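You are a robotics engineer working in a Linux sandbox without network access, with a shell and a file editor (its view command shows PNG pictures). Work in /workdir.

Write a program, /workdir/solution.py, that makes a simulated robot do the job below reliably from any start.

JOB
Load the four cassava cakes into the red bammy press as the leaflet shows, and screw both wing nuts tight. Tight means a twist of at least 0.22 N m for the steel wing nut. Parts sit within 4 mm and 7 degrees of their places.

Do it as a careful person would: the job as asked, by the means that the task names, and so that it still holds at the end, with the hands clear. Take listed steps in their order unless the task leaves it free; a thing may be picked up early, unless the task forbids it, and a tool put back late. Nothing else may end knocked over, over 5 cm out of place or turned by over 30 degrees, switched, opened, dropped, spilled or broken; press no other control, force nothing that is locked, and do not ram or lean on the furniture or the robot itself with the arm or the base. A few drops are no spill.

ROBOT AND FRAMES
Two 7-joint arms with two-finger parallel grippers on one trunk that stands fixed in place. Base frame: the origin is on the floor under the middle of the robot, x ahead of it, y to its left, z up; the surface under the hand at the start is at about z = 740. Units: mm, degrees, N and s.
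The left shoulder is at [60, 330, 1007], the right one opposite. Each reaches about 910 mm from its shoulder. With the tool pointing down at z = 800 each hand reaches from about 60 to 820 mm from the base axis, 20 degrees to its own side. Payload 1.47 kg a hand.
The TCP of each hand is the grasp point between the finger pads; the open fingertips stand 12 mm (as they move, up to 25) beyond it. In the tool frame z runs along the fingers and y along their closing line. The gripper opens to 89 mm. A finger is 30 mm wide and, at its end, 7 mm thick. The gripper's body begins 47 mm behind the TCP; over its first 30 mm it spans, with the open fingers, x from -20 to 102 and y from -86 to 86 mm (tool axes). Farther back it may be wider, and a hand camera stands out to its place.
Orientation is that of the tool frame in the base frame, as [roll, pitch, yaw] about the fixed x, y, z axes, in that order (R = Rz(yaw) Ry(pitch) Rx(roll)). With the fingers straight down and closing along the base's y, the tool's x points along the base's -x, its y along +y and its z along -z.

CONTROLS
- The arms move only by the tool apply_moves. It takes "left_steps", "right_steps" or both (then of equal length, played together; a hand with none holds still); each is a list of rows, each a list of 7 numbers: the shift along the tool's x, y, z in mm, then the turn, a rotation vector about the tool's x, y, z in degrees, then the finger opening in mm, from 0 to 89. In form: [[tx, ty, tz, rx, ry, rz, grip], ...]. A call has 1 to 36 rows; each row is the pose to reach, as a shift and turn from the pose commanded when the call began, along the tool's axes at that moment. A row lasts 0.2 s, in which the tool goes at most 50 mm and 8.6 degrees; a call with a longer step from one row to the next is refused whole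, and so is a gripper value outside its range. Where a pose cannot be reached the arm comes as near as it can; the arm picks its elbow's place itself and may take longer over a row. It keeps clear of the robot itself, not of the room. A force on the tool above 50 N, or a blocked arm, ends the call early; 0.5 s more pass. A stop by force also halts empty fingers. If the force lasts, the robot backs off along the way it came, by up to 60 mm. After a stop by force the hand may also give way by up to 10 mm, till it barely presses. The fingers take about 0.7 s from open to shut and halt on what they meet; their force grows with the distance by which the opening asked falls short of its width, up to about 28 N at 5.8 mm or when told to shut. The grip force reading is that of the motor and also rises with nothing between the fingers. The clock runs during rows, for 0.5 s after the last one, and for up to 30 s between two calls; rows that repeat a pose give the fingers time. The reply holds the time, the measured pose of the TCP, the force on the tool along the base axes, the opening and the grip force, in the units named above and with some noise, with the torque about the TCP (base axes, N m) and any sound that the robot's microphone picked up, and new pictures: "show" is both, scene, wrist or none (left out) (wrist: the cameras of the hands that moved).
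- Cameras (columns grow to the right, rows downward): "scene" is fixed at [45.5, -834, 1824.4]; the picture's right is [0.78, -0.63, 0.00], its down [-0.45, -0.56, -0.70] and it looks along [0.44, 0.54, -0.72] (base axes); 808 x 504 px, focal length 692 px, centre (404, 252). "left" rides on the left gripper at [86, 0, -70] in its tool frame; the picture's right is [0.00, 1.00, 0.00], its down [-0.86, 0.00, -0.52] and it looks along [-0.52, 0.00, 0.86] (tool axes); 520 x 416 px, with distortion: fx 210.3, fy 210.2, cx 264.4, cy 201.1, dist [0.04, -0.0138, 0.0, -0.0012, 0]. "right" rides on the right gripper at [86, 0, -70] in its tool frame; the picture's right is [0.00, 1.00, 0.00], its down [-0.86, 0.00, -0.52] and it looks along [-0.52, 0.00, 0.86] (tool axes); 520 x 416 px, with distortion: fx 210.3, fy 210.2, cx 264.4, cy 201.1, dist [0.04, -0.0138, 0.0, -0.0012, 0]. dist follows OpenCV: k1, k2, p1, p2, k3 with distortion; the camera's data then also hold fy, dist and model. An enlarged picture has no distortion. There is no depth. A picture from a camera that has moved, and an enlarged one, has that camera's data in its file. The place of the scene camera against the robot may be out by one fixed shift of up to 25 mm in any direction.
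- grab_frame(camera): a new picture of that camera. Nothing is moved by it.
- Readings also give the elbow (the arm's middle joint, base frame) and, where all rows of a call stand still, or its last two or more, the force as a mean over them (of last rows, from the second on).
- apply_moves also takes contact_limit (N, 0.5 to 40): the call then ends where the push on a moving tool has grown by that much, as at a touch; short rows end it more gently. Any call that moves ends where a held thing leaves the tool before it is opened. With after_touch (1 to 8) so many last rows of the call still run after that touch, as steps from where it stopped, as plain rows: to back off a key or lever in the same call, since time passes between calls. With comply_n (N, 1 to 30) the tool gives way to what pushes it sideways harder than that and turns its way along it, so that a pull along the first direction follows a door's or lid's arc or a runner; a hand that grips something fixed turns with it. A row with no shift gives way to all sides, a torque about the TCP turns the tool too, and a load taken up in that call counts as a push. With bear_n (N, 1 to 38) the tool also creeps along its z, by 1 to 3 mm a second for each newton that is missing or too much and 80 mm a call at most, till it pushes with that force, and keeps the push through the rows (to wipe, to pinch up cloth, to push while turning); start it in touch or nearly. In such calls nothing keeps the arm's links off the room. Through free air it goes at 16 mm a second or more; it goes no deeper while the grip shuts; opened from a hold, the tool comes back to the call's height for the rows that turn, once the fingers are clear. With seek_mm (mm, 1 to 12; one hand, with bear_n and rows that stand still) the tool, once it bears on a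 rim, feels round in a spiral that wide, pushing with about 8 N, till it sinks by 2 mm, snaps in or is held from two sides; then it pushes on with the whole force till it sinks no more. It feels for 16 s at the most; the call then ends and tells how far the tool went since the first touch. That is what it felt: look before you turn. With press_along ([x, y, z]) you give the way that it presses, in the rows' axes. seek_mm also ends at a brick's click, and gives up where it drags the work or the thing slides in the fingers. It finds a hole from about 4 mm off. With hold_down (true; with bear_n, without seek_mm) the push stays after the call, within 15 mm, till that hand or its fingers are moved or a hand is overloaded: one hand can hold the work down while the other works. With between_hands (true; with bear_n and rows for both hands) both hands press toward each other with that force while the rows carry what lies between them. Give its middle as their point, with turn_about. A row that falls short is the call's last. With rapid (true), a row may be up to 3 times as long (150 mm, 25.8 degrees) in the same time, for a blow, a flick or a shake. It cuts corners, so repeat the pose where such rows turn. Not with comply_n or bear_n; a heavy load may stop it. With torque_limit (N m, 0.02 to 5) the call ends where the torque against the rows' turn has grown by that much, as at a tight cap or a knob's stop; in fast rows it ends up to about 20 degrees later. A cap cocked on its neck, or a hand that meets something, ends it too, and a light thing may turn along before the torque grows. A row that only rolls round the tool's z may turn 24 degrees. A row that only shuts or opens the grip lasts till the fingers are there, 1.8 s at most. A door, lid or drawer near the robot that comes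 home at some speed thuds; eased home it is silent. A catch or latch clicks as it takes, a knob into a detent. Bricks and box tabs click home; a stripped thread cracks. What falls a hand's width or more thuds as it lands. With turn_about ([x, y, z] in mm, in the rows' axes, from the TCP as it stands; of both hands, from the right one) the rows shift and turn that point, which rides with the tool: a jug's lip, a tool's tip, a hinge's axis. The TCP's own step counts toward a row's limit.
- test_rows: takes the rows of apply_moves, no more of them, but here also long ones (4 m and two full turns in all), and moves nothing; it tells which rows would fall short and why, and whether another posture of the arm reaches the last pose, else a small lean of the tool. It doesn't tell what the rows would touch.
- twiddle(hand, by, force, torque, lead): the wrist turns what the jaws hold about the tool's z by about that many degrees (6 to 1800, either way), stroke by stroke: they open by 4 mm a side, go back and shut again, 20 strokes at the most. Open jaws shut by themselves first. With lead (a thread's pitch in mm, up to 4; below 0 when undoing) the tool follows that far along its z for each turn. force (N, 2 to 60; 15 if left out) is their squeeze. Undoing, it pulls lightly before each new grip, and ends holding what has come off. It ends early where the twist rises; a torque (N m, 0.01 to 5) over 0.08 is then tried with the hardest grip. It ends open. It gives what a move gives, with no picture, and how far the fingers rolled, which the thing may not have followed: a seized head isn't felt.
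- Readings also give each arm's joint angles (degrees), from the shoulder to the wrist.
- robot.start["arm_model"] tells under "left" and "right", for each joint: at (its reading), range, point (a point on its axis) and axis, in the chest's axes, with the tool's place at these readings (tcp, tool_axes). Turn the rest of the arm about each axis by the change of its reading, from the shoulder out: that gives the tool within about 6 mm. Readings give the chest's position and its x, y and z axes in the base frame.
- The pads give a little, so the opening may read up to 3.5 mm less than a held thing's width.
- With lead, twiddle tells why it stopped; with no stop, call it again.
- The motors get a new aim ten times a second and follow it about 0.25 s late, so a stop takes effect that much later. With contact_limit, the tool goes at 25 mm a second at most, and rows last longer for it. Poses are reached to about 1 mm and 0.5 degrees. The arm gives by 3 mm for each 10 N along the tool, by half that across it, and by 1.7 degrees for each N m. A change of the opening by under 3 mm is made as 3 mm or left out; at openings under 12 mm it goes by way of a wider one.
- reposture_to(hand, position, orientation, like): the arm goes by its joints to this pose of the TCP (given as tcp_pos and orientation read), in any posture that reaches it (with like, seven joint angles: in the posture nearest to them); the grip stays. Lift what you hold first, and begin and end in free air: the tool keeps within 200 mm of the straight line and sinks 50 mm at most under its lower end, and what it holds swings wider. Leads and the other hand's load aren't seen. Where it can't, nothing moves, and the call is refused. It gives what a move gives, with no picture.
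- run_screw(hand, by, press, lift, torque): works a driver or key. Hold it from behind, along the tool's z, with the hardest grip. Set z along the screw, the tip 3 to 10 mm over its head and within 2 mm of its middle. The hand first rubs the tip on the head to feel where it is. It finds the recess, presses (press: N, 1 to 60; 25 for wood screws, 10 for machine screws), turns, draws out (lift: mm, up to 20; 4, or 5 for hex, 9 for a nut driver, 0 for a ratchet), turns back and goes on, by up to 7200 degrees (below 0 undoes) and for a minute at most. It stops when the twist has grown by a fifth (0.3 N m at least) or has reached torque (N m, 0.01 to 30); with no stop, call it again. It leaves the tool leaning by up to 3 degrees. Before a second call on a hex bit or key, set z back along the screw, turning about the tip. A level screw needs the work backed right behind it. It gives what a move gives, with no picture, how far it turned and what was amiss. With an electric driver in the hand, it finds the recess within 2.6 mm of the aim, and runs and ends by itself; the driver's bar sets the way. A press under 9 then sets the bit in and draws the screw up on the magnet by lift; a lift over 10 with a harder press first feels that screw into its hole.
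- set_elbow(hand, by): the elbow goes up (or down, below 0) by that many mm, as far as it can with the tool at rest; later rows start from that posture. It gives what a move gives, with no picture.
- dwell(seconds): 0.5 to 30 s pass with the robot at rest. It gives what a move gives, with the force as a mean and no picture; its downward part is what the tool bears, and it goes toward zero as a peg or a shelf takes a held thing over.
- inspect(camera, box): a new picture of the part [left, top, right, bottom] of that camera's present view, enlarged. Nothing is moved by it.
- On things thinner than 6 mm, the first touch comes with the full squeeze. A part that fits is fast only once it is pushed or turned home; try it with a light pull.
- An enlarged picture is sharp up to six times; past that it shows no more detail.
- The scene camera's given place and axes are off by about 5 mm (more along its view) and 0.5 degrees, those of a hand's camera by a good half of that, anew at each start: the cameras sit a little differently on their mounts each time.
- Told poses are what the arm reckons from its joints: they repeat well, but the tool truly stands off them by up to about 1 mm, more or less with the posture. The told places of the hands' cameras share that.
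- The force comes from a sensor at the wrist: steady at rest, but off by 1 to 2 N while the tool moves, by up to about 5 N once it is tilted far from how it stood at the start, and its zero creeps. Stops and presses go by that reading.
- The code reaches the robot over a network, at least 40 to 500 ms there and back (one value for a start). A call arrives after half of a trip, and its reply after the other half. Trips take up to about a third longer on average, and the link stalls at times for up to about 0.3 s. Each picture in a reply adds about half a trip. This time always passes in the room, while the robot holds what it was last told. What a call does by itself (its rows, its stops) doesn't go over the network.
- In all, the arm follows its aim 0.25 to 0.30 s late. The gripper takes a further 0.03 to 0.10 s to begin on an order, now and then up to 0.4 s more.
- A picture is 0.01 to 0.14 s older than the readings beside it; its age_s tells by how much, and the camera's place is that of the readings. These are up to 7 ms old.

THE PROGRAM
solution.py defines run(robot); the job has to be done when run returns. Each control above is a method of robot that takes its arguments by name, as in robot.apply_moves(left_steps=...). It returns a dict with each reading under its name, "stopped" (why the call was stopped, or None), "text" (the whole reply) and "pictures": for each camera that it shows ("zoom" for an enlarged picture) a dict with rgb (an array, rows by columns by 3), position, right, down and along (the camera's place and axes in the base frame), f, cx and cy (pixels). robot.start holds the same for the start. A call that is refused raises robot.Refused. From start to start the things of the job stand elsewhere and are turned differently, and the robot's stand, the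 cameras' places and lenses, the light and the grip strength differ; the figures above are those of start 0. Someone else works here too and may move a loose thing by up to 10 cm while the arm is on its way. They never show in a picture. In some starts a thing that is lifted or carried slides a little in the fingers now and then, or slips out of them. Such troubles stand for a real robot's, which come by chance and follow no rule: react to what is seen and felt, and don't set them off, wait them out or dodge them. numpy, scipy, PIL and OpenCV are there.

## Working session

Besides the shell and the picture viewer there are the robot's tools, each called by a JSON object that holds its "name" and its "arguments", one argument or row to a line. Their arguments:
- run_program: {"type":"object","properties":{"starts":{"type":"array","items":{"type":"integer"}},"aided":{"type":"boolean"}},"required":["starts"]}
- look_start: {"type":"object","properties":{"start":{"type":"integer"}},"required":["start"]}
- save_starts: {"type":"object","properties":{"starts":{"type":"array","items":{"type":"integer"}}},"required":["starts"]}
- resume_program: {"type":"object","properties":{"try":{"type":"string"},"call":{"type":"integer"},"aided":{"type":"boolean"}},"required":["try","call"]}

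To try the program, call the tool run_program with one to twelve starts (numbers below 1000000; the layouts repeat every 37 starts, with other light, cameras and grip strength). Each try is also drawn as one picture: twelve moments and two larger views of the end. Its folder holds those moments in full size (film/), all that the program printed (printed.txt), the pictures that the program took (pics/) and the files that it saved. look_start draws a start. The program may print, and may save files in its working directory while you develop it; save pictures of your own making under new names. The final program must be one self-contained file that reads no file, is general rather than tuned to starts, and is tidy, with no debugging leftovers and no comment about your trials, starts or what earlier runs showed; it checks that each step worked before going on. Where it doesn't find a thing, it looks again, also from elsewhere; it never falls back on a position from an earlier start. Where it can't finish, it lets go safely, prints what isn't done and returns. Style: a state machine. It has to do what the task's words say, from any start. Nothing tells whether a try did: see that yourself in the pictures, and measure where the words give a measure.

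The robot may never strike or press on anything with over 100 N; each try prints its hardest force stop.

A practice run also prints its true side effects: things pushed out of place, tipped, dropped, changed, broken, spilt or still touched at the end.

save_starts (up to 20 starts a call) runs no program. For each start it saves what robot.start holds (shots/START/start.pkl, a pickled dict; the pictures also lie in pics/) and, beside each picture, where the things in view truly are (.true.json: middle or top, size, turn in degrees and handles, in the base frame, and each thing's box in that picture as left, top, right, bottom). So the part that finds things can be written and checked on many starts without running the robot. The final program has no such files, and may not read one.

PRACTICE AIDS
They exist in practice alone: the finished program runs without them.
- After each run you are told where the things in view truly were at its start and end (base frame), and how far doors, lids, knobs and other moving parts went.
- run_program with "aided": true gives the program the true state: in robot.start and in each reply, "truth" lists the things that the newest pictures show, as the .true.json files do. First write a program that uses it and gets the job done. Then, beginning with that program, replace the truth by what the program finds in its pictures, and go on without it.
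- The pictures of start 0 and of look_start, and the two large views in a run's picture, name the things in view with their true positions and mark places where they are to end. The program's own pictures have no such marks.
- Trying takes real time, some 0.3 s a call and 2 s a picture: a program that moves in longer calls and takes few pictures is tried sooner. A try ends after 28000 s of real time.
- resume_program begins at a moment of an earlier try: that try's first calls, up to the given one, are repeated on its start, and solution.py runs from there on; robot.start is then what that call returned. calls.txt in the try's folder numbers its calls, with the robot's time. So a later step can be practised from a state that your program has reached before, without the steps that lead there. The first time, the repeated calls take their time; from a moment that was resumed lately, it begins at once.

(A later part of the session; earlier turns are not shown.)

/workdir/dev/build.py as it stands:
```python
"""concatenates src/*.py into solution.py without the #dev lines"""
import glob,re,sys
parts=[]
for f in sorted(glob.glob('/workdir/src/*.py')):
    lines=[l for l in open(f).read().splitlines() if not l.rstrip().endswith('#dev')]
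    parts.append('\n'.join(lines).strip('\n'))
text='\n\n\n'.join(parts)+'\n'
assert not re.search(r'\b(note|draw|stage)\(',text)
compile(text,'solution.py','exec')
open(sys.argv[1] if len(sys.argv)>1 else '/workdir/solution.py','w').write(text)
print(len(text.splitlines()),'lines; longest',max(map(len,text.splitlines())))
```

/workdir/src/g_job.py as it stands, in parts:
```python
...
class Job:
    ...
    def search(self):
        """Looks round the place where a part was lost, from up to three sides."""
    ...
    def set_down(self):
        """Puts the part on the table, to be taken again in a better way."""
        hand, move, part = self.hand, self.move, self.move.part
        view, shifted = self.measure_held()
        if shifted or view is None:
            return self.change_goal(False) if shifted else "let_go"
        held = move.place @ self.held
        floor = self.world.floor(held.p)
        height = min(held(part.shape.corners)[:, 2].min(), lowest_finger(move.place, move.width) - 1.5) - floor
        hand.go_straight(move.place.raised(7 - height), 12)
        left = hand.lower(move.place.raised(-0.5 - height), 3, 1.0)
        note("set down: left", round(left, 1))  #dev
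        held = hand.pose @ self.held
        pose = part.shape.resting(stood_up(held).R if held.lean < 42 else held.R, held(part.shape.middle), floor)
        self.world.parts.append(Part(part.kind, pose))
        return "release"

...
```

{"name": "run_program", "arguments": {
  "starts": [334,335,336,337,341,342,345,346,347,349,350,352],
  "aided": true
}}

```text
start 334: the program ran to its end; ended at 201 s after 81 calls; force stops 0; side effects: none; picture: runs/039_start334/film.png
truly, at the start (base frame, mm): press ring middle [460.0, 217.0, 758.0], turned 165.0 degrees; cassava cake middle [596.0, -437.0, 755.0], turned -111.0 degrees; wooden plunger middle [801.0, 111.0, 760.0], turned 154.0 degrees; press ring middle [640.0, 84.0, 758.0], turned -92.0 degrees; cassava cake middle [568.0, -512.0, 755.0], turned -111.0 degrees; wooden plunger middle [546.0, 30.0, 760.0], turned -106.0 degrees; press ring middle [724.0, 225.0, 758.0], turned -168.0 degrees; cassava cake middle [671.0, -466.0, 755.0], turned -111.0 degrees; wooden plunger middle [746.0, -169.0, 760.0], turned -75.0 degrees; press ring middle [538.0, 150.0, 758.0], turned 148.0 degrees; cassava cake middle [643.0, -540.0, 755.0], turned -111.0 degrees; wooden plunger middle [786.0, -303.0, 760.0], turned -119.0 degrees; press bar middle [487.0, -240.0, 749.0], turned 83.0 degrees; steel wing nut middle [750.0, 64.0, 749.0], turned -83.0 degrees; steel wing nut middle [725.0, -348.0, 751.0], turned -85.0 degrees
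truly, at the end (base frame, mm): press ring middle [460.0, 217.0, 758.0], turned 165.0 degrees; cassava cake middle [596.0, -437.0, 755.0], turned -111.0 degrees; wooden plunger middle [801.0, 111.0, 760.0], turned 154.0 degrees; press ring middle [640.0, 84.0, 758.0], turned -92.0 degrees; cassava cake middle [568.0, -512.0, 755.0], turned -111.0 degrees; wooden plunger middle [546.0, 30.0, 760.0], turned -106.0 degrees; press ring middle [724.0, 225.0, 758.0], turned -168.0 degrees; cassava cake middle [671.0, -466.0, 755.0], turned -111.0 degrees; wooden plunger middle [746.0, -169.0, 760.0], turned -75.0 degrees; press ring middle [538.0, 150.0, 758.0], turned 148.0 degrees; cassava cake middle [643.0, -540.0, 755.0], turned -111.0 degrees; wooden plunger middle [786.0, -303.0, 760.0], turned -119.0 degrees; press bar middle [487.0, -240.0, 749.0], turned 83.0 degrees; steel wing nut middle [664.0, -294.0, 858.0], turned -111.0 degrees; steel wing nut middle [664.0, 12.0, 859.0], turned -120.0 degrees; blue enamel tray middle [620.0, -489.0, 746.0], turned -111.0 degrees
left []
real 264 142 calls 81

start 335: the program ran to its end; ended at 185 s after 79 calls; force stops 0; side effects: none; picture: runs/039_start335/film.png
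truly, at the start (base frame, mm): press ring middle [418.0, 190.0, 758.0], turned -44.0 degrees; cassava cake middle [559.0, -435.0, 755.0], turned -118.0 degrees; wooden plunger middle [686.0, 30.0, 760.0], turned -91.0 degrees; press ring middle [502.0, 79.0, 758.0], turned -72.0 degrees; cassava cake middle [522.0, -506.0, 755.0], turned -118.0 degrees; wooden plunger middle [744.0, 118.0, 760.0], turned -21.0 degrees; press ring middle [573.0, 273.0, 758.0], turned -170.0 degrees; cassava cake middle [630.0, -473.0, 755.0], turned -118.0 degrees; wooden plunger middle [740.0, -115.0, 760.0], turned -59.0 degrees; press ring middle [681.0, 169.0, 758.0], turned 145.0 degrees; cassava cake middle [593.0, -543.0, 755.0], turned -118.0 degrees; wooden plunger middle [709.0, -286.0, 760.0], turned -95.0 degrees; press bar middle [429.0, -227.0, 749.0], turned 86.0 degrees; steel wing nut middle [759.0, 192.0, 749.0], turned -41.0 degrees; steel wing nut middle [674.0, -346.0, 751.0], turned -72.0 degrees
truly, at the end (base frame, mm): press ring middle [418.0, 190.0, 758.0], turned -44.0 degrees; cassava cake middle [559.0, -435.0, 755.0], turned -118.0 degrees; wooden plunger middle [686.0, 30.0, 760.0], turned -91.0 degrees; press ring middle [502.0, 79.0, 758.0], turned -72.0 degrees; cassava cake middle [522.0, -506.0, 755.0], turned -118.0 degrees; wooden plunger middle [744.0, 118.0, 760.0], turned -21.0 degrees; press ring middle [573.0, 273.0, 758.0], turned -170.0 degrees; cassava cake middle [630.0, -473.0, 755.0], turned -118.0 degrees; wooden plunger middle [740.0, -115.0, 760.0], turned -59.0 degrees; press ring middle [681.0, 169.0, 758.0], turned 145.0 degrees; cassava cake middle [593.0, -543.0, 755.0], turned -118.0 degrees; wooden plunger middle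 [709.0, -286.0, 760.0], turned -95.0 degrees; press bar middle [429.0, -227.0, 749.0], turned 86.0 degrees; steel wing nut middle [593.0, 12.0, 859.0], turned -40.0 degrees; steel wing nut middle [593.0, -294.0, 858.0], turned -60.0 degrees; blue enamel tray middle [576.0, -489.0, 746.0], turned -118.0 degrees
left []
real 248 125 calls 79

start 336: the program ran to its end; ended at 221 s after 86 calls; force stops 0; side effects: none; picture: runs/039_start336/film.png
truly, at the start (base frame, mm): press ring middle [480.0, 267.0, 758.0], turned 132.0 degrees; cassava cake middle [550.0, -336.0, 755.0], turned -84.0 degrees; wooden plunger middle [676.0, 87.0, 760.0], turned -75.0 degrees; press ring middle [563.0, 172.0, 758.0], turned -3.0 degrees; cassava cake middle [558.0, -416.0, 755.0], turned -84.0 degrees; wooden plunger middle [723.0, -26.0, 760.0], turned -61.0 degrees; press ring middle [605.0, 254.0, 758.0], turned 123.0 degrees; cassava cake middle [630.0, -328.0, 755.0], turned -84.0 degrees; wooden plunger middle [675.0, -95.0, 760.0], turned -78.0 degrees; press ring middle [764.0, 204.0, 758.0], turned -32.0 degrees; cassava cake middle [638.0, -408.0, 755.0], turned -84.0 degrees; wooden plunger middle [679.0, -198.0, 760.0], turned -78.0 degrees; press bar middle [473.0, 5.0, 749.0], turned -72.0 degrees; steel wing nut middle [826.0, 306.0, 749.0], turned -84.0 degrees; steel wing nut middle [737.0, -274.0, 751.0], turned -75.0 degrees
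truly, at the end (base frame, mm): press ring middle [480.0, 267.0, 758.0], turned 132.0 degrees; cassava cake middle [550.0, -336.0, 755.0], turned -84.0 degrees; wooden plunger middle [676.0, 87.0, 760.0], turned -75.0 degrees; press ring middle [563.0, 172.0, 758.0], turned -3.0 degrees; cassava cake middle [558.0, -416.0, 755.0], turned -84.0 degrees; wooden plunger middle [723.0, -26.0, 760.0], turned -61.0 degrees; press ring middle [605.0, 254.0, 758.0], turned 123.0 degrees; cassava cake middle [630.0, -328.0, 755.0], turned -84.0 degrees; wooden plunger middle [675.0, -95.0, 760.0], turned -78.0 degrees; press ring middle [764.0, 204.0, 758.0], turned -32.0 degrees; cassava cake middle [638.0, -408.0, 755.0], turned -84.0 degrees; wooden plunger middle [679.0, -198.0, 760.0], turned -78.0 degrees; press bar middle [473.0, 5.0, 749.0], turned -72.0 degrees; steel wing nut middle [593.0, 83.0, 859.0], turned -149.0 degrees; steel wing nut middle [593.0, -224.0, 858.0], turned -61.0 degrees; leaflet middle [892.0, -71.0, 873.0], turned -90.0 degrees
left []
real 274 155 calls 86

start 337: the program ran to its end; ended at 233 s after 83 calls; force stops 0; side effects: none; picture: runs/039_start337/film.png
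truly, at the start (base frame, mm): press ring middle [674.0, 148.0, 758.0], turned -150.0 degrees; cassava cake middle [614.0, -441.0, 755.0], turned -106.0 degrees; wooden plunger middle [703.0, -32.0, 760.0], turned -105.0 degrees; press ring middle [597.0, 107.0, 758.0], turned 2.0 degrees; cassava cake middle [592.0, -518.0, 755.0], turned -106.0 degrees; wooden plunger middle [791.0, 86.0, 760.0], turned -172.0 degrees; press ring middle [756.0, 187.0, 758.0], turned 34.0 degrees; cassava cake middle [691.0, -463.0, 755.0], turned -106.0 degrees; wooden plunger middle [535.0, -327.0, 760.0], turned 44.0 degrees; press ring middle [658.0, 42.0, 758.0], turned -111.0 degrees; cassava cake middle [669.0, -540.0, 755.0], turned -106.0 degrees; wooden plunger middle [439.0, -351.0, 760.0], turned 64.0 degrees; press bar middle [482.0, -95.0, 749.0], turned -88.0 degrees; steel wing nut middle [539.0, 183.0, 749.0], turned -160.0 degrees; steel wing nut middle [752.0, -376.0, 751.0], turned -67.0 degrees
truly, at the end (base frame, mm): press ring middle [674.0, 148.0, 758.0], turned -150.0 degrees; cassava cake middle [614.0, -441.0, 755.0], turned -106.0 degrees; wooden plunger middle [703.0, -32.0, 760.0], turned -105.0 degrees; press ring middle [597.0, 107.0, 758.0], turned 2.0 degrees; cassava cake middle [592.0, -518.0, 755.0], turned -106.0 degrees; wooden plunger middle [791.0, 86.0, 760.0], turned -172.0 degrees; press ring middle [756.0, 187.0, 758.0], turned 34.0 degrees; cassava cake middle [691.0, -463.0, 755.0], turned -106.0 degrees; wooden plunger middle [535.0, -327.0, 760.0], turned 44.0 degrees; press ring middle [658.0, 42.0, 758.0], turned -111.0 degrees; cassava cake middle [669.0, -540.0, 755.0], turned -106.0 degrees; wooden plunger middle [439.0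, -351.0, 760.0], turned 64.0 degrees; press bar middle [482.0, -95.0, 749.0], turned -88.0 degrees; steel wing nut middle [628.0, -24.0, 859.0], turned 159.0 degrees; steel wing nut middle [628.0, -330.0, 858.0], turned -60.0 degrees; blue enamel tray middle [642.0, -491.0, 746.0], turned -106.0 degrees
left []
real 298 155 calls 83

start 341: the program ran to its end; ended at 193 s after 84 calls; force stops 0; side effects: none; picture: runs/039_start341/film.png
truly, at the start (base frame, mm): press ring middle [582.0, -53.0, 758.0], turned 59.0 degrees; cassava cake middle [649.0, -390.0, 755.0], turned -104.0 degrees; wooden plunger middle [813.0, 178.0, 760.0], turned -4.0 degrees; press ring middle [562.0, 116.0, 758.0], turned -162.0 degrees; cassava cake middle [629.0, -468.0, 755.0], turned -104.0 degrees; wooden plunger middle [800.0, -70.0, 760.0], turned -86.0 degrees; press ring middle [582.0, 266.0, 758.0], turned -15.0 degrees; cassava cake middle [726.0, -410.0, 755.0], turned -104.0 degrees; wooden plunger middle [464.0, -270.0, 760.0], turned -17.0 degrees; press ring middle [676.0, 127.0, 758.0], turned -124.0 degrees; cassava cake middle [707.0, -487.0, 755.0], turned -104.0 degrees; wooden plunger middle [734.0, -255.0, 760.0], turned -78.0 degrees; press bar middle [486.0, -99.0, 749.0], turned -53.0 degrees; steel wing nut middle [778.0, 58.0, 749.0], turned -128.0 degrees; steel wing nut middle [786.0, -329.0, 751.0], turned -89.0 degrees
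truly, at the end (base frame, mm): press ring middle [582.0, -53.0, 758.0], turned 59.0 degrees; cassava cake middle [649.0, -390.0, 755.0], turned -104.0 degrees; wooden plunger middle [813.0, 178.0, 760.0], turned -4.0 degrees; press ring middle [562.0, 116.0, 758.0], turned -162.0 degrees; cassava cake middle [629.0, -468.0, 755.0], turned -104.0 degrees; wooden plunger middle [800.0, -70.0, 760.0], turned -86.0 degrees; press ring middle [582.0, 266.0, 758.0], turned -15.0 degrees; cassava cake middle [726.0, -410.0, 755.0], turned -104.0 degrees; wooden plunger middle [464.0, -270.0, 760.0], turned -17.0 degrees; press ring middle [676.0, 127.0, 758.0], turned -124.0 degrees; cassava cake middle [707.0, -487.0, 755.0], turned -104.0 degrees; wooden plunger middle [734.0, -255.0, 760.0], turned -78.0 degrees; press bar middle [486.0, -99.0, 749.0], turned -53.0 degrees; steel wing nut middle [664.0, -294.0, 858.0], turned 159.0 degrees; steel wing nut middle [664.0, 12.0, 859.0], turned -60.0 degrees; blue enamel tray middle [678.0, -439.0, 746.0], turned -104.0 degrees
left []
real 247 129 calls 84

start 342: the program ran to its end; ended at 214 s after 92 calls; force stops 0; side effects: none; picture: runs/039_start342/film.png
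truly, at the start (base frame, mm): press ring middle [556.0, 304.0, 758.0], turned 85.0 degrees; cassava cake middle [576.0, -426.0, 755.0], turned -66.0 degrees; wooden plunger middle [508.0, 120.0, 760.0], turned -107.0 degrees; press ring middle [608.0, 234.0, 758.0], turned 50.0 degrees; cassava cake middle [609.0, -499.0, 755.0], turned -66.0 degrees; wooden plunger middle [726.0, -59.0, 760.0], turned -106.0 degrees; press ring middle [668.0, 298.0, 758.0], turned 38.0 degrees; cassava cake middle [649.0, -393.0, 755.0], turned -66.0 degrees; wooden plunger middle [520.0, -227.0, 760.0], turned 120.0 degrees; press ring middle [704.0, 78.0, 758.0], turned -157.0 degrees; cassava cake middle [682.0, -466.0, 755.0], turned -66.0 degrees; wooden plunger middle [704.0, -230.0, 760.0], turned -95.0 degrees; press bar middle [441.0, -100.0, 749.0], turned 74.0 degrees; steel wing nut middle [683.0, 210.0, 749.0], turned -55.0 degrees; steel wing nut middle [749.0, -318.0, 749.0], turned 107.0 degrees
truly, at the end (base frame, mm): press ring middle [556.0, 304.0, 758.0], turned 85.0 degrees; cassava cake middle [576.0, -426.0, 755.0], turned -66.0 degrees; wooden plunger middle [508.0, 120.0, 760.0], turned -107.0 degrees; press ring middle [608.0, 234.0, 758.0], turned 50.0 degrees; cassava cake middle [609.0, -499.0, 755.0], turned -66.0 degrees; wooden plunger middle [726.0, -59.0, 760.0], turned -106.0 degrees; press ring middle [668.0, 298.0, 758.0], turned 38.0 degrees; cassava cake middle [649.0, -393.0, 755.0], turned -66.0 degrees; wooden plunger middle [520.0, -227.0, 760.0], turned 120.0 degrees; press ring middle [704.0, 78.0, 758.0], turned -157.0 degrees; cassava cake middle [682.0, -466.0, 755.0], turned -66.0 degrees; wooden plunger middle [704.0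, -230.0, 760.0], turned -95.0 degrees; press bar middle [441.0, -100.0, 749.0], turned 74.0 degrees; steel wing nut middle [628.0, -259.0, 858.0], turned -90.0 degrees; steel wing nut middle [628.0, 47.0, 859.0], turned 169.0 degrees; leaflet middle [929.0, -90.0, 873.0], turned -91.0 degrees
left []
real 318 158 calls 92

start 345: the program ran to its end; ended at 247 s after 104 calls; force stops 0; side effects: none; picture: runs/039_start345/film.png
truly, at the start (base frame, mm): press ring middle [463.0, 174.0, 758.0], turned 41.0 degrees; cassava cake middle [529.0, -509.0, 755.0], turned -109.0 degrees; wooden plunger middle [664.0, -49.0, 760.0], turned -81.0 degrees; press ring middle [441.0, 62.0, 758.0], turned -56.0 degrees; cassava cake middle [504.0, -585.0, 755.0], turned -109.0 degrees; wooden plunger middle [675.0, -151.0, 760.0], turned -62.0 degrees; press ring middle [666.0, 145.0, 758.0], turned -111.0 degrees; cassava cake middle [605.0, -534.0, 755.0], turned -109.0 degrees; wooden plunger middle [721.0, -240.0, 760.0], turned -70.0 degrees; press ring middle [626.0, 40.0, 758.0], turned -43.0 degrees; cassava cake middle [579.0, -610.0, 755.0], turned -109.0 degrees; wooden plunger middle [669.0, -313.0, 760.0], turned -78.0 degrees; press bar middle [465.0, -233.0, 749.0], turned -100.0 degrees; steel wing nut middle [717.0, -4.0, 749.0], turned 65.0 degrees; steel wing nut middle [718.0, -396.0, 751.0], turned -82.0 degrees
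truly, at the end (base frame, mm): press ring middle [463.0, 174.0, 758.0], turned 41.0 degrees; cassava cake middle [529.0, -509.0, 755.0], turned -109.0 degrees; wooden plunger middle [664.0, -49.0, 760.0], turned -81.0 degrees; press ring middle [441.0, 62.0, 758.0], turned -56.0 degrees; cassava cake middle [504.0, -585.0, 755.0], turned -109.0 degrees; wooden plunger middle [675.0, -151.0, 760.0], turned -62.0 degrees; press ring middle [666.0, 145.0, 758.0], turned -111.0 degrees; cassava cake middle [605.0, -534.0, 755.0], turned -109.0 degrees; wooden plunger middle [721.0, -240.0, 760.0], turned -70.0 degrees; press ring middle [626.0, 40.0, 758.0], turned -43.0 degrees; cassava cake middle [579.0, -610.0, 755.0], turned -109.0 degrees; wooden plunger middle [669.0, -313.0, 760.0], turned -78.0 degrees; press bar middle [465.0, -233.0, 749.0], turned -100.0 degrees; steel wing nut middle [593.0, -365.0, 858.0], turned 60.0 degrees; steel wing nut middle [593.0, -59.0, 859.0], turned -40.0 degrees; blue enamel tray middle [554.0, -559.0, 746.0], turned -109.0 degrees
left []
real 335 185 calls 104

start 346: the program ran to its end; ended at 250 s after 102 calls; force stops 0; side effects: none; picture: runs/039_start346/film.png
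truly, at the start (base frame, mm): press ring middle [553.0, 128.0, 758.0], turned 90.0 degrees; cassava cake middle [695.0, -472.0, 755.0], turned -73.0 degrees; wooden plunger middle [764.0, 28.0, 760.0], turned 131.0 degrees; press ring middle [707.0, 274.0, 758.0], turned 65.0 degrees; cassava cake middle [718.0, -549.0, 755.0], turned -73.0 degrees; wooden plunger middle [748.0, 179.0, 760.0], turned 32.0 degrees; press ring middle [611.0, 208.0, 758.0], turned 18.0 degrees; cassava cake middle [771.0, -449.0, 755.0], turned -73.0 degrees; wooden plunger middle [781.0, -100.0, 760.0], turned -74.0 degrees; press ring middle [677.0, 69.0, 758.0], turned 77.0 degrees; cassava cake middle [795.0, -525.0, 755.0], turned -73.0 degrees; wooden plunger middle [743.0, -236.0, 760.0], turned -112.0 degrees; press bar middle [532.0, -153.0, 749.0], turned -89.0 degrees; steel wing nut middle [854.0, 146.0, 749.0], turned 38.0 degrees; steel wing nut middle [779.0, -326.0, 751.0], turned -90.0 degrees
truly, at the end (base frame, mm): press ring middle [553.0, 128.0, 758.0], turned 90.0 degrees; cassava cake middle [695.0, -472.0, 755.0], turned -73.0 degrees; wooden plunger middle [764.0, 28.0, 760.0], turned 131.0 degrees; press ring middle [707.0, 274.0, 758.0], turned 65.0 degrees; cassava cake middle [718.0, -549.0, 755.0], turned -73.0 degrees; wooden plunger middle [748.0, 179.0, 760.0], turned 32.0 degrees; press ring middle [611.0, 208.0, 758.0], turned 18.0 degrees; cassava cake middle [771.0, -449.0, 755.0], turned -73.0 degrees; wooden plunger middle [781.0, -100.0, 760.0], turned -74.0 degrees; press ring middle [677.0, 69.0, 758.0], turned 77.0 degrees; cassava cake middle [795.0, -525.0, 755.0], turned -73.0 degrees; wooden plunger middle [743.0, -236.0, 760.0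], turned -112.0 degrees; press bar middle [532.0, -153.0, 749.0], turned -89.0 degrees; steel wing nut middle [664.0, 12.0, 859.0], turned 10.0 degrees; steel wing nut middle [664.0, -294.0, 858.0], turned -80.0 degrees; leaflet middle [961.0, -139.0, 873.0], turned -90.0 degrees
Step 'fetch' did not work out: the fingers missed the nut
left []
real 318 182 calls 102

start 347: the program ran to its end; ended at 276 s after 113 calls; force stops 0; side effects: none; picture: runs/039_start347/film.png
truly, at the start (base frame, mm): press ring middle [713.0, 216.0, 758.0], turned -165.0 degrees; cassava cake middle [570.0, -549.0, 755.0], turned -73.0 degrees; wooden plunger middle [536.0, 49.0, 760.0], turned 29.0 degrees; press ring middle [402.0, 27.0, 758.0], turned 123.0 degrees; cassava cake middle [593.0, -625.0, 755.0], turned -73.0 degrees; wooden plunger middle [667.0, -91.0, 760.0], turned -104.0 degrees; press ring middle [554.0, 149.0, 758.0], turned -126.0 degrees; cassava cake middle [647.0, -526.0, 755.0], turned -73.0 degrees; wooden plunger middle [700.0, -243.0, 760.0], turned -60.0 degrees; press ring middle [702.0, 23.0, 758.0], turned -84.0 degrees; cassava cake middle [670.0, -602.0, 755.0], turned -73.0 degrees; wooden plunger middle [676.0, -334.0, 760.0], turned -121.0 degrees; press bar middle [439.0, -228.0, 749.0], turned 65.0 degrees; steel wing nut middle [768.0, 100.0, 749.0], turned 128.0 degrees; steel wing nut middle [495.0, -471.0, 749.0], turned -128.0 degrees
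truly, at the end (base frame, mm): press ring middle [713.0, 216.0, 758.0], turned -165.0 degrees; cassava cake middle [570.0, -549.0, 755.0], turned -73.0 degrees; wooden plunger middle [536.0, 49.0, 760.0], turned 29.0 degrees; press ring middle [402.0, 27.0, 758.0], turned 123.0 degrees; cassava cake middle [593.0, -625.0, 755.0], turned -73.0 degrees; wooden plunger middle [667.0, -91.0, 760.0], turned -104.0 degrees; press ring middle [554.0, 149.0, 758.0], turned -126.0 degrees; cassava cake middle [647.0, -526.0, 755.0], turned -73.0 degrees; wooden plunger middle [700.0, -243.0, 760.0], turned -60.0 degrees; press ring middle [702.0, 23.0, 758.0], turned -84.0 degrees; cassava cake middle [670.0, -602.0, 755.0], turned -73.0 degrees; wooden plunger middle [676.0, -334.0, 760.0], turned -121.0 degrees; press bar middle [439.0, -228.0, 749.0], turned 65.0 degrees; steel wing nut middle [593.0, -365.0, 858.0], turned -159.0 degrees; steel wing nut middle [593.0, -59.0, 859.0], turned -110.0 degrees; blue enamel tray middle [620.0, -575.0, 746.0], turned -73.0 degrees
Step 'fetch' did not work out: the fingers missed the nut
left []
real 339 194 calls 113

start 349: the program ran to its end; ended at 185 s after 79 calls; force stops 0; side effects: none; picture: runs/039_start349/film.png
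truly, at the start (base frame, mm): press ring middle [617.0, 221.0, 758.0], turned -129.0 degrees; cassava cake middle [539.0, -430.0, 755.0], turned -90.0 degrees; wooden plunger middle [716.0, 129.0, 760.0], turned -85.0 degrees; press ring middle [627.0, 102.0, 758.0], turned -137.0 degrees; cassava cake middle [538.0, -510.0, 755.0], turned -90.0 degrees; wooden plunger middle [758.0, -49.0, 760.0], turned -114.0 degrees; press ring middle [722.0, 269.0, 758.0], turned 44.0 degrees; cassava cake middle [619.0, -430.0, 755.0], turned -90.0 degrees; wooden plunger middle [741.0, -178.0, 760.0], turned -52.0 degrees; press ring middle [545.0, 167.0, 758.0], turned 44.0 degrees; cassava cake middle [618.0, -510.0, 755.0], turned -90.0 degrees; wooden plunger middle [778.0, -266.0, 760.0], turned -104.0 degrees; press bar middle [451.0, -42.0, 749.0], turned -101.0 degrees; steel wing nut middle [776.0, 64.0, 751.0], turned -115.0 degrees; steel wing nut middle [777.0, -409.0, 749.0], turned -83.0 degrees
truly, at the end (base frame, mm): press ring middle [617.0, 221.0, 758.0], turned -129.0 degrees; cassava cake middle [539.0, -430.0, 755.0], turned -90.0 degrees; wooden plunger middle [716.0, 129.0, 760.0], turned -85.0 degrees; press ring middle [627.0, 102.0, 758.0], turned -137.0 degrees; cassava cake middle [538.0, -510.0, 755.0], turned -90.0 degrees; wooden plunger middle [758.0, -49.0, 760.0], turned -114.0 degrees; press ring middle [722.0, 269.0, 758.0], turned 44.0 degrees; cassava cake middle [619.0, -430.0, 755.0], turned -90.0 degrees; wooden plunger middle [741.0, -178.0, 760.0], turned -52.0 degrees; press ring middle [545.0, 167.0, 758.0], turned 44.0 degrees; cassava cake middle [618.0, -510.0, 755.0], turned -90.0 degrees; wooden plunger middle [778.0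, -266.0, 760.0], turned -104.0 degrees; press bar middle [451.0, -42.0, 749.0], turned -101.0 degrees; steel wing nut middle [664.0, 12.0, 859.0], turned -120.0 degrees; steel wing nut middle [664.0, -294.0, 858.0], turned -160.0 degrees; blue enamel tray middle [578.0, -470.0, 746.0], turned -90.0 degrees
left []
real 276 134 calls 79

start 350: the program ran to its end; ended at 229 s after 95 calls; force stops 0; side effects: none; picture: runs/039_start350/film.png
truly, at the start (base frame, mm): press ring middle [710.0, 321.0, 758.0], turned 110.0 degrees; cassava cake middle [504.0, -376.0, 755.0], turned -124.0 degrees; wooden plunger middle [569.0, 94.0, 760.0], turned -120.0 degrees; press ring middle [655.0, 186.0, 758.0], turned -64.0 degrees; cassava cake middle [459.0, -442.0, 755.0], turned -124.0 degrees; wooden plunger middle [645.0, 68.0, 760.0], turned 145.0 degrees; press ring middle [748.0, 245.0, 758.0], turned 138.0 degrees; cassava cake middle [570.0, -420.0, 755.0], turned -124.0 degrees; wooden plunger middle [664.0, -202.0, 760.0], turned -102.0 degrees; press ring middle [452.0, 48.0, 758.0], turned 125.0 degrees; cassava cake middle [525.0, -487.0, 755.0], turned -124.0 degrees; wooden plunger middle [702.0, -261.0, 760.0], turned -91.0 degrees; press bar middle [412.0, -185.0, 749.0], turned -116.0 degrees; steel wing nut middle [507.0, 264.0, 749.0], turned -31.0 degrees; steel wing nut middle [685.0, -329.0, 749.0], turned 128.0 degrees; blue enamel tray middle [514.0, -431.0, 746.0], turned -124.0 degrees
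truly, at the end (base frame, mm): press ring middle [710.0, 321.0, 758.0], turned 110.0 degrees; cassava cake middle [504.0, -376.0, 755.0], turned -124.0 degrees; wooden plunger middle [569.0, 94.0, 760.0], turned -120.0 degrees; press ring middle [655.0, 186.0, 758.0], turned -64.0 degrees; cassava cake middle [459.0, -442.0, 755.0], turned -124.0 degrees; wooden plunger middle [645.0, 68.0, 760.0], turned 145.0 degrees; press ring middle [748.0, 245.0, 758.0], turned 138.0 degrees; cassava cake middle [570.0, -420.0, 755.0], turned -124.0 degrees; wooden plunger middle [664.0, -202.0, 760.0], turned -102.0 degrees; press ring middle [452.0, 48.0, 758.0], turned 125.0 degrees; cassava cake middle [525.0, -487.0, 755.0], turned -124.0 degrees; wooden plunger middle [702.0, -261.0, 760.0], turned -91.0 degrees; press bar middle [412.0, -185.0, 749.0], turned -116.0 degrees; steel wing nut middle [593.0, 12.0, 859.0], turned -30.0 degrees; steel wing nut middle [593.0, -294.0, 858.0], turned 150.0 degrees; blue enamel tray middle [514.0, -431.0, 746.0], turned -124.0 degrees
left []
real 342 168 calls 95

start 352: the program ran to its end; ended at 215 s after 93 calls; force stops 0; side effects: none; picture: runs/039_start352/film.png
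truly, at the start (base frame, mm): press ring middle [469.0, 89.0, 758.0], turned 125.0 degrees; cassava cake middle [604.0, -401.0, 755.0], turned -58.0 degrees; wooden plunger middle [726.0, 69.0, 760.0], turned -142.0 degrees; press ring middle [432.0, 170.0, 758.0], turned 104.0 degrees; cassava cake middle [647.0, -468.0, 755.0], turned -58.0 degrees; wooden plunger middle [727.0, -47.0, 760.0], turned -113.0 degrees; press ring middle [664.0, 232.0, 758.0], turned 172.0 degrees; cassava cake middle [672.0, -358.0, 755.0], turned -58.0 degrees; wooden plunger middle [756.0, -126.0, 760.0], turned -85.0 degrees; press ring middle [602.0, 121.0, 758.0], turned -101.0 degrees; cassava cake middle [715.0, -426.0, 755.0], turned -58.0 degrees; wooden plunger middle [435.0, -325.0, 760.0], turned -106.0 degrees; press bar middle [528.0, -106.0, 749.0], turned -90.0 degrees; steel wing nut middle [762.0, 174.0, 749.0], turned -82.0 degrees; steel wing nut middle [723.0, -251.0, 749.0], turned 140.0 degrees
truly, at the end (base frame, mm): press ring middle [469.0, 89.0, 758.0], turned 125.0 degrees; cassava cake middle [604.0, -401.0, 755.0], turned -58.0 degrees; wooden plunger middle [726.0, 69.0, 760.0], turned -142.0 degrees; press ring middle [432.0, 170.0, 758.0], turned 104.0 degrees; cassava cake middle [647.0, -468.0, 755.0], turned -58.0 degrees; wooden plunger middle [727.0, -47.0, 760.0], turned -113.0 degrees; press ring middle [664.0, 232.0, 758.0], turned 172.0 degrees; cassava cake middle [672.0, -358.0, 755.0], turned -58.0 degrees; wooden plunger middle [756.0, -126.0, 760.0], turned -85.0 degrees; press ring middle [602.0, 121.0, 758.0], turned -101.0 degrees; cassava cake middle [715.0, -426.0, 755.0], turned -58.0 degrees; wooden plunger middle [435.0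, -325.0, 760.0], turned -106.0 degrees; press bar middle [528.0, -106.0, 749.0], turned -90.0 degrees; steel wing nut middle [628.0, 47.0, 859.0], turned -70.0 degrees; steel wing nut middle [628.0, -259.0, 858.0], turned 170.0 degrees; blue enamel tray middle [659.0, -413.0, 746.0], turned -58.0 degrees
left []
real 273 146 calls 93
```

```bash
cd /workdir; for r in runs/039_start*; do echo -n "${r: -3}: "; grep -E "GRAB|SNATCH|TROUBLE|# held|set down|== (let_go|search|survey)|new goal" $r/log.txt | sed -E 's/^\[[0-9]+\] (# |== )//; s/ real.*//; s/held ([0-9.]+) .* lean /h\1,/; s/new goal.*/NG/; s/set down: left/sd/' | cut -c1-40 | tr '\n' ';'; echo; done; grep -h " op " runs/039_start*/log.txt | python -c "
import sys,re
f=[max(map(abs,eval(m[1]))) for l in sys.stdin if (m:=re.search(r' F (\[.*?\])',l))]; print(sorted(f)[-8:])"
```

```text
334: survey;h0.92,0.3;GRAB -17 0;h0.89,26.3;sd 0.5;h0.88,1.0;
335: survey;h0.85,1.4;GRAB -33 0;h0.87,25.8;sd -0.1;h0.82,0.6;
336: survey;h0.87,0.8;GRAB -17 0;h0.86,24.3;sd 0.3;h0.87,0.6;
337: survey;h0.92,0.7;GRAB -17 0;h0.89,27.9;sd -0.5;h0.88,0.3;
341: survey;h0.87,0.1;GRAB -17 0;h0.77,24.8;sd -0.6;h0.85,0.4;
342: survey;GRAB -17 0;h0.9,27.5;sd -0.1;h0.85,1.0;GRAB 17 0;h0.89,35.5;sd 0.3;h0.87,0.7;
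345: survey;h0.85,0.4;GRAB 90 0;SNATCH True 12.0;h0.81,121.9;sd 0.2;GRAB 0 -1;SNATCH True 27.2;h0.31,23.9;let_go;h0.89,1.2;
346: survey;TROUBLE the fingers missed the nut;search;h0.78,0.6;GRAB 62 0;SNATCH True 17.5;h0.46,113.6;let_go;GRAB 12 0;h0.9,28.1;sd 0.0;h0.89,0.7;
347: survey;GRAB -33 0;h0.84,36.9;sd 0.7;GRAB -33 0;h0.9,26.2;sd -0.3;h0.86,0.7;GRAB 17 0;GRAB 0 1;SNATCH False 4.1;TROUBLE the fingers missed the nut;search;h0.88,0.2;
349: survey;h0.8,0.8;GRAB -33 0;h0.85,26.1;sd 0.0;h0.86,0.6;
350: survey;GRAB 17 0;h0.88,26.6;sd -0.2;h0.86,0.8;GRAB 17 0;h0.89,27.5;sd 0.5;h0.89,0.9;
352: survey;GRAB 17 0;h0.86,27.1;sd 0.1;h0.85,0.6;GRAB -17 0;h0.88,31.5;sd 0.2;h0.85,0.6;
[3.1, 3.1, 3.1, 3.1, 3.2, 3.2, 3.3, 3.7]
```

```bash
cd /workdir && python dev/build.py && wc solution.py && sed -n 1,330p solution.py
```

```text
2021 lines; longest 133
  2021  12442 103663 solution.py
"""Loads four cassava cakes into the bammy press and screws both wing nuts tight.

The order is the leaflet's: rings, cakes, plungers, bar, wing nuts. Every part is found
with the hand cameras by fitting its outline, measured again in the fingers, lowered under
a force limit and checked before the next one is fetched. Units are mm, degrees and N.
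"""
from collections import namedtuple
from functools import lru_cache
from itertools import product

import cv2
import numpy as np
from scipy.optimize import least_squares, linear_sum_assignment
from scipy.spatial.transform import Rotation

UP = np.array([0.0, 0.0, 1.0])
TABLE = 740.0

# The press: heights in the base frame, places along its long axis.
PLATE_TOP, RIM_TOP, STUD_TOP = 760.0, 767.0, 849.5
PLATE_HALF = (178.0, 48.0)
SEATS = (-99.0, -33.0, 33.0, 99.0)
STUDS = (-153.0, 153.0)
DRAIN_RADIUS = 12.0
THREAD_PITCH = 1.25

# The leaflet stands on its lower edge and leans back.
LEAFLET_WIDTH, LEAFLET_DEPTH, LEAFLET_HEIGHT = 420.0, 193.0, 265.0
# How far from the press, ahead and to the sides, things can stand on the table.
WORKPLACE = np.array([355.0, 585.0])
TRAY_HALF, TRAY_FLOOR, TRAY_TOP = 90.0, 744.0, 752.0

# The hand: half the width of a pad, and its camera in the tool frame.
PAD_HALF = 16.0
CAMERA_PLACE = np.array([86.0, 0.0, -70.0])
CAMERA_AXES = np.array([[0.0, 1.0, 0.0], [-0.856, 0.0, -0.517], [-0.517, 0.0, 0.856]]).T
CAMERA_FOCAL, CAMERA_CENTRE, CAMERA_SIZE = 212.0, np.array([262.0, 204.0]), np.array([520, 416])


# ---------------------------------------------------------------- geometry

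def unit(v):
    v = np.asarray(v, float)
    return v / (np.linalg.norm(v, axis=-1, keepdims=True) + 1e-12)


def wrap(angle):
    return (angle + 180.0) % 360.0 - 180.0


def turn(vector):
    """Rotation matrix of a rotation vector in degrees."""
    return Rotation.from_rotvec(vector, degrees=True).as_matrix()


def turn_vector(matrix):
    return Rotation.from_matrix(matrix).as_rotvec(degrees=True)


def about_z(angle):
    return turn(np.multiply.outer(angle, UP))


def heading(v):
    return np.degrees(np.arctan2(v[..., 1], v[..., 0]))


def toward(angle):
    a = np.radians(angle)
    return np.stack([np.cos(a), np.sin(a), np.zeros_like(a)], -1)


def angle_between(a, b):
    return np.degrees(np.arccos(np.clip((unit(a) * unit(b)).sum(-1), -1, 1)))


def dot(a, b):
    return (a * b).sum(-1)


def flat_norm(v):
    return np.hypot(v[..., 0], v[..., 1])


def flat_distance(a, b):
    return float(np.hypot(a[0] - b[0], a[1] - b[1]))


def disc(radius, step):
    """Level shifts on a square grid, up to the radius."""
    line = np.arange(-int(radius / step), int(radius / step) + 1) * step
    grid = np.stack(np.meshgrid(line, line, 0.0), -1).reshape(-1, 3)
    return grid[flat_norm(grid) <= radius]


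class Pose:
    """A frame: its origin p and its axes, the columns of R."""

    def __init__(self, p, R=None):
        self.p = np.array(p, float)
        self.R = np.eye(3) if R is None else np.array(R, float)

    def __call__(self, points):
        return np.asarray(points, float) @ self.R.T + self.p

    def __matmul__(self, other):
        return Pose(self(other.p), self.R @ other.R)

    def local(self, points):
        return (np.asarray(points, float) - self.p) @ self.R

    def inverse(self):
        return Pose(-self.p @ self.R, self.R.T)

    def shifted(self, by):
        return Pose(self.p + by, self.R)

    def raised(self, by):
        return self.shifted(by * UP)

    def turned(self, R, about):
        return Pose(about + R @ (self.p - about), R @ self.R)

    def gap(self, other):
        """Distance and angle to another pose."""
        return np.linalg.norm(other.p - self.p), np.linalg.norm(turn_vector(self.R.T @ other.R))

    @property
    def axis(self):
        return self.R[:, 2]

    @property
    def lean(self):
        return angle_between(self.axis, UP)


# ---------------------------------------------------------------- shapes of the parts

def prism(corners, low, high, axes=(0, 1, 2)):
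    """A convex polygon (counterclockwise) drawn out from low to high, as (planes, corners)."""
    corners = np.array(corners, float)
    along = unit(np.roll(corners, -1, 0) - corners)
    out = np.c_[along[:, 1], -along[:, 0]]
    normals = np.vstack([np.c_[out, np.zeros(len(out))], UP, -UP])
    offsets = np.r_[(out * corners).sum(1), high, -low]
    points = np.vstack([np.c_[corners, np.full(len(corners), h)] for h in (low, high)])
    order = np.argsort(axes)
    return (normals[:, order], offsets), points[:, order]


def block(x, y, z):
    return prism([(x[0], y[0]), (x[1], y[0]), (x[1], y[1]), (x[0], y[1])], *z)


def drum(radius, low, high, x=0.0, y=0.0):
    return prism(toward(np.arange(0.0, 360.0, 15.0))[:, :2] * radius + (x, y), low, high)


def circle(radius, height, x=0.0):
    angles = np.linspace(0, 360, int(np.clip(radius * 3, 20, 60)), endpoint=False)
    return toward(angles) * radius + (x, 0, height), toward(angles + 90)


def segment(a, b, spacing=1.5):
    a, b = np.array(a, float), np.array(b, float)
    count = max(1, int(np.linalg.norm(b - a) / spacing))
    share = (np.arange(count)[:, None] + 0.5) / count
    return a + (b - a) * share, np.tile(unit(b - a), (count, 1))


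class Shape:
    """A thing's convex pieces and the edges that a camera sees; z is its axis, its foot at z = 0."""

    def __init__(self, solids, edges=(), walls=(), bore=0.0):
        self.solids, self.walls, self.bore = solids, walls, bore
        self.edges = list(edges)
        self.corners = np.vstack([s[1] for s in solids])
        self.low, self.high = self.corners.min(0), self.corners.max(0)
        self.middle = (self.low + self.high) / 2
        self.size = np.linalg.norm(self.corners - self.middle, axis=1).max()

    def hides(self, points, eye):
        """Which points lie behind or inside it, seen from the eye (all in its own frame)."""
        result, rays = np.zeros(len(points), bool), eye - points
        for (normals, offsets), _ in self.solids:
            room, rate = offsets - 0.3 - points @ normals.T, rays @ normals.T
            reach = room / np.where(np.abs(rate) < 1e-9, 1e-9, rate)
            result |= np.where(rate < 0, reach, 0).max(1).clip(0) < np.where(rate >= 0, reach, 1).min(1).clip(max=1)
        if self.bore:
            shares = [np.clip((z - points[:, 2:]) / (rays[:, 2:] + 1e-9), 0, 1) for z in (0, self.high[2])]
            result &= np.maximum(*[flat_norm(points + share * rays) for share in shares]) > self.bore + 0.1
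        return result

    def outline(self, pose, eye, screens=()):
        """Edge points and their tangents in its own frame, without those that are hidden."""
        here, edges = pose.local(eye), list(self.edges)
        spacing = max(2.0, 0.7 / (flat_norm(unit(here)) + 1e-6))
        for radius, low, high in self.walls:
            span = np.degrees(np.arccos(min(1.0, radius / (flat_norm(here) + 1e-6))))
            for side in (-span, span) if span > 45 else ():
                foot = toward(heading(here) + side) * radius
                edges.append(segment(foot + low * UP, foot + high * UP, spacing))
        points, tangents = (np.vstack(column) for column in zip(*edges))
        seen = ~self.hides(points, here)
        for shape, place in screens:
            seen[seen] = ~shape.hides(place.local(pose(points[seen])), place.local(eye))
        return points[seen], tangents[seen]

    def distance(self, points, limit):
        """Distance of points in the thing's frame from it, up to the limit; never too long."""
        result = np.full(len(points), float(limit))
        for (normals, offsets), corners in self.solids:
            near = ((points > corners.min(0) - limit) & (points < corners.max(0) + limit)).all(1)
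            result[near] = np.minimum(result[near], (points[near] @ normals.T - offsets).max(1, initial=-99))
        return result

    def resting(self, R, at, floor=TABLE):
        """The pose with these axes whose middle is over `at` and which touches the floor."""
        middle = R @ self.middle
        return Pose([at[0] - middle[0], at[1] - middle[1], floor - (self.corners @ R[2]).min()], R)


def nut_shape():
    wing = np.array([(8.0, 1.0), (12.7, 2.3), (19.75, 13.0), (19.75, 20.0), (17.0, 22.8),
                     (13.3, 21.8), (8.0, 10.3)])
    solids = [drum(9.0, 0, 12)]
    edges = [circle(r, h) for r in (9.0, 4.25) for h in (0, 12)]
    for side in (1, -1):
        corners = (wing * (side, 1))[::side]
        solids.append(prism(corners, -2.2, 2.2, axes=(0, 2, 1)))
        edges += [segment((a[0], y, a[1]), (b[0], y, b[1]))
                  for a, b in zip(corners, corners[1:]) for y in (-2.05, 2.05)]
    return Shape(solids, edges, [(9.0, 0, 12)])


def cake_shape(squeeze=1.0):
    """A cake; between the fingers it is narrower along its y."""
    scale, outline = np.array([1.0, squeeze, 1.0]), toward(np.arange(0.0, 360.0, 15.0))
    solids = [prism((outline * radius * scale)[:, :2], low, 22 - low) for radius, low in ((21, 1.5), (19.5, 0))]
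    circles = (circle(19.45, 22), circle(19.45, 0), circle(20.9, 1.5))
    return Shape(solids, [(points * scale, unit(tangents * scale)) for points, tangents in circles],
                 [(20.9, 1.5, 20.5)] if squeeze == 1 else ())


def bar_shape():
    edges = rectangle(172, 17, 0, 1, 5.0) + rectangle(172, 17, 18, 1, 5.0) + [circle(5.0, 18, x) for x in STUDS]
    return Shape([block((-172, 172), (-17, 17), (0, 18))], edges)


def rectangle(x, y, z, corner, spacing=6.0):
    """The straight parts of a level rectangle with round corners."""
    return ([segment((corner - x, side * y, z), (x - corner, side * y, z), spacing) for side in (1, -1)]
            + [segment((side * x, corner - y, z), (side * x, y - corner, z), spacing) for side in (1, -1)])


def press_shape():
    (x, y), plate, rim, tip = PLATE_HALF, PLATE_TOP - TABLE, RIM_TOP - TABLE, STUD_TOP - TABLE
    solids = [block((-x, x), (-y, y), (0, plate))]
    solids += [drum(30.5, plate, rim, seat) for seat in SEATS] + [drum(4.0, plate, tip, stud) for stud in STUDS]
    solids += [drum(7.5, plate, plate + 5, 165 * i, 36 * j) for i in (1, -1) for j in (1, -1)]
    return Shape(solids, [circle(r, rim, seat) for seat in SEATS for r in (26.25, 30.45)])


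def tray_shape():
    half, top = TRAY_HALF, TRAY_TOP - TABLE
    whole = (-half, half)
    solids = [block(whole, whole, (0, TRAY_FLOOR - TABLE))]
    for wall in ((-half, 5 - half), (half - 5, half)):
        solids += [block(wall, whole, (0, top)), block(whole, wall, (0, top))]
    return Shape(solids, rectangle(half, half, top - 1, 15))


def leaflet_shape():
    """The origin is the middle of its lower edge; y points to its back."""
    half = LEAFLET_WIDTH / 2
    top = np.array([0, LEAFLET_DEPTH / 2, LEAFLET_HEIGHT])
    solid = prism([(0, 0), (LEAFLET_DEPTH, 0), top[1:]], -half, half, axes=(1, 2, 0))
    ends = [np.array([x, 0, 1.0]) for x in (-half, half)]
    return Shape([solid], [segment(*ends, 8.0)] + [segment(end, end + top / 3, 4.0) for end in ends])


SHAPES = {
    "press": press_shape(),
    "tray": tray_shape(),
    "leaflet": leaflet_shape(),
    "ring": Shape([drum(25.5, 0, 36)], [circle(r, h) for r in (25.4, 22.4) for h in (0, 36)],
                  [(25.4, 0, 36)], bore=22.5),
    "cake": cake_shape(),
    "squeezed cake": cake_shape(0.91),
    "cake top": Shape([drum(19.5, 0, 22)], [circle(19.45, 22)]),
    "plunger": Shape([drum(21.5, 0, 11), drum(11.0, 11, 38.7), drum(10.0, 11, 40)],
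                     [circle(21.5, 11), circle(21.5, 0), circle(10.9, 11), circle(10.9, 38.7)],
                     [(21.5, 0, 11), (10.9, 11, 38)]),
    "bar": bar_shape(),
    "bar end": Shape([block((-172, 172), (-17, 17), (0, 18))], [circle(5.0, 18, x) for x in STUDS]),
    "nut": nut_shape(),
    "seat": Shape([drum(30.5, -7, 0)], [circle(r, 0) for r in (26.25, 30.45)]),
    "stud": Shape([drum(4.0, -89, -1), drum(3.0, -1, 0)], [circle(3.0, 0)], [(4.0, -70, -2)]),
}


def fingertip(opening):
    """How far the fingertips stand beyond the TCP; the linkage lengthens as it shuts."""
    return float(np.sqrt(55.0 ** 2 - (opening / 2 - 9.0) ** 2) - 29.7)


def finger_solids(opening):
    """Pads, ribs and linkage in the tool frame."""
    tip, half = fingertip(opening), opening / 2
    pieces = ((PAD_HALF, 7, 0, 41), (8, 13, 7, 41), (12, 27, 41, 55), (16, max(46, 70 - half), 55, 90))
    return [block((-width, width), sorted((side * half, side * (half + out))), (tip - back, tip - front))
            for side in (1, -1) for width, out, front, back in pieces]


PALM = [block((-25, 25), (-54, 54), (-150, -46))]
FITTINGS = [block((74, 110), (-14, 14), (-101, -66)), block((-57, 90), (-22, 22), (-150, -82)),
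            block((-38, 38), (-54, 54), (-150, -77))]
WRIST = [block((-40, 40), (-40, 40), (-190, -150)), block((-60, 60), (-60, 60), (-300, -190))]


def skin(solids, spacing):
    """Points all over the faces of the boxes round these solids."""
    points = []
    for _, corners in solids:
        low, high = corners.min(0), corners.max(0)
        lines = [np.linspace(a, b, int(np.ceil((b - a) / spacing)) + 1) for a, b in zip(low, high)]
        grid = np.stack(np.meshgrid(*lines), -1).reshape(-1, 3)
        points.append(grid[(np.isclose(grid, low) | np.isclose(grid, high)).any(1)])
    return np.vstack(points)
```

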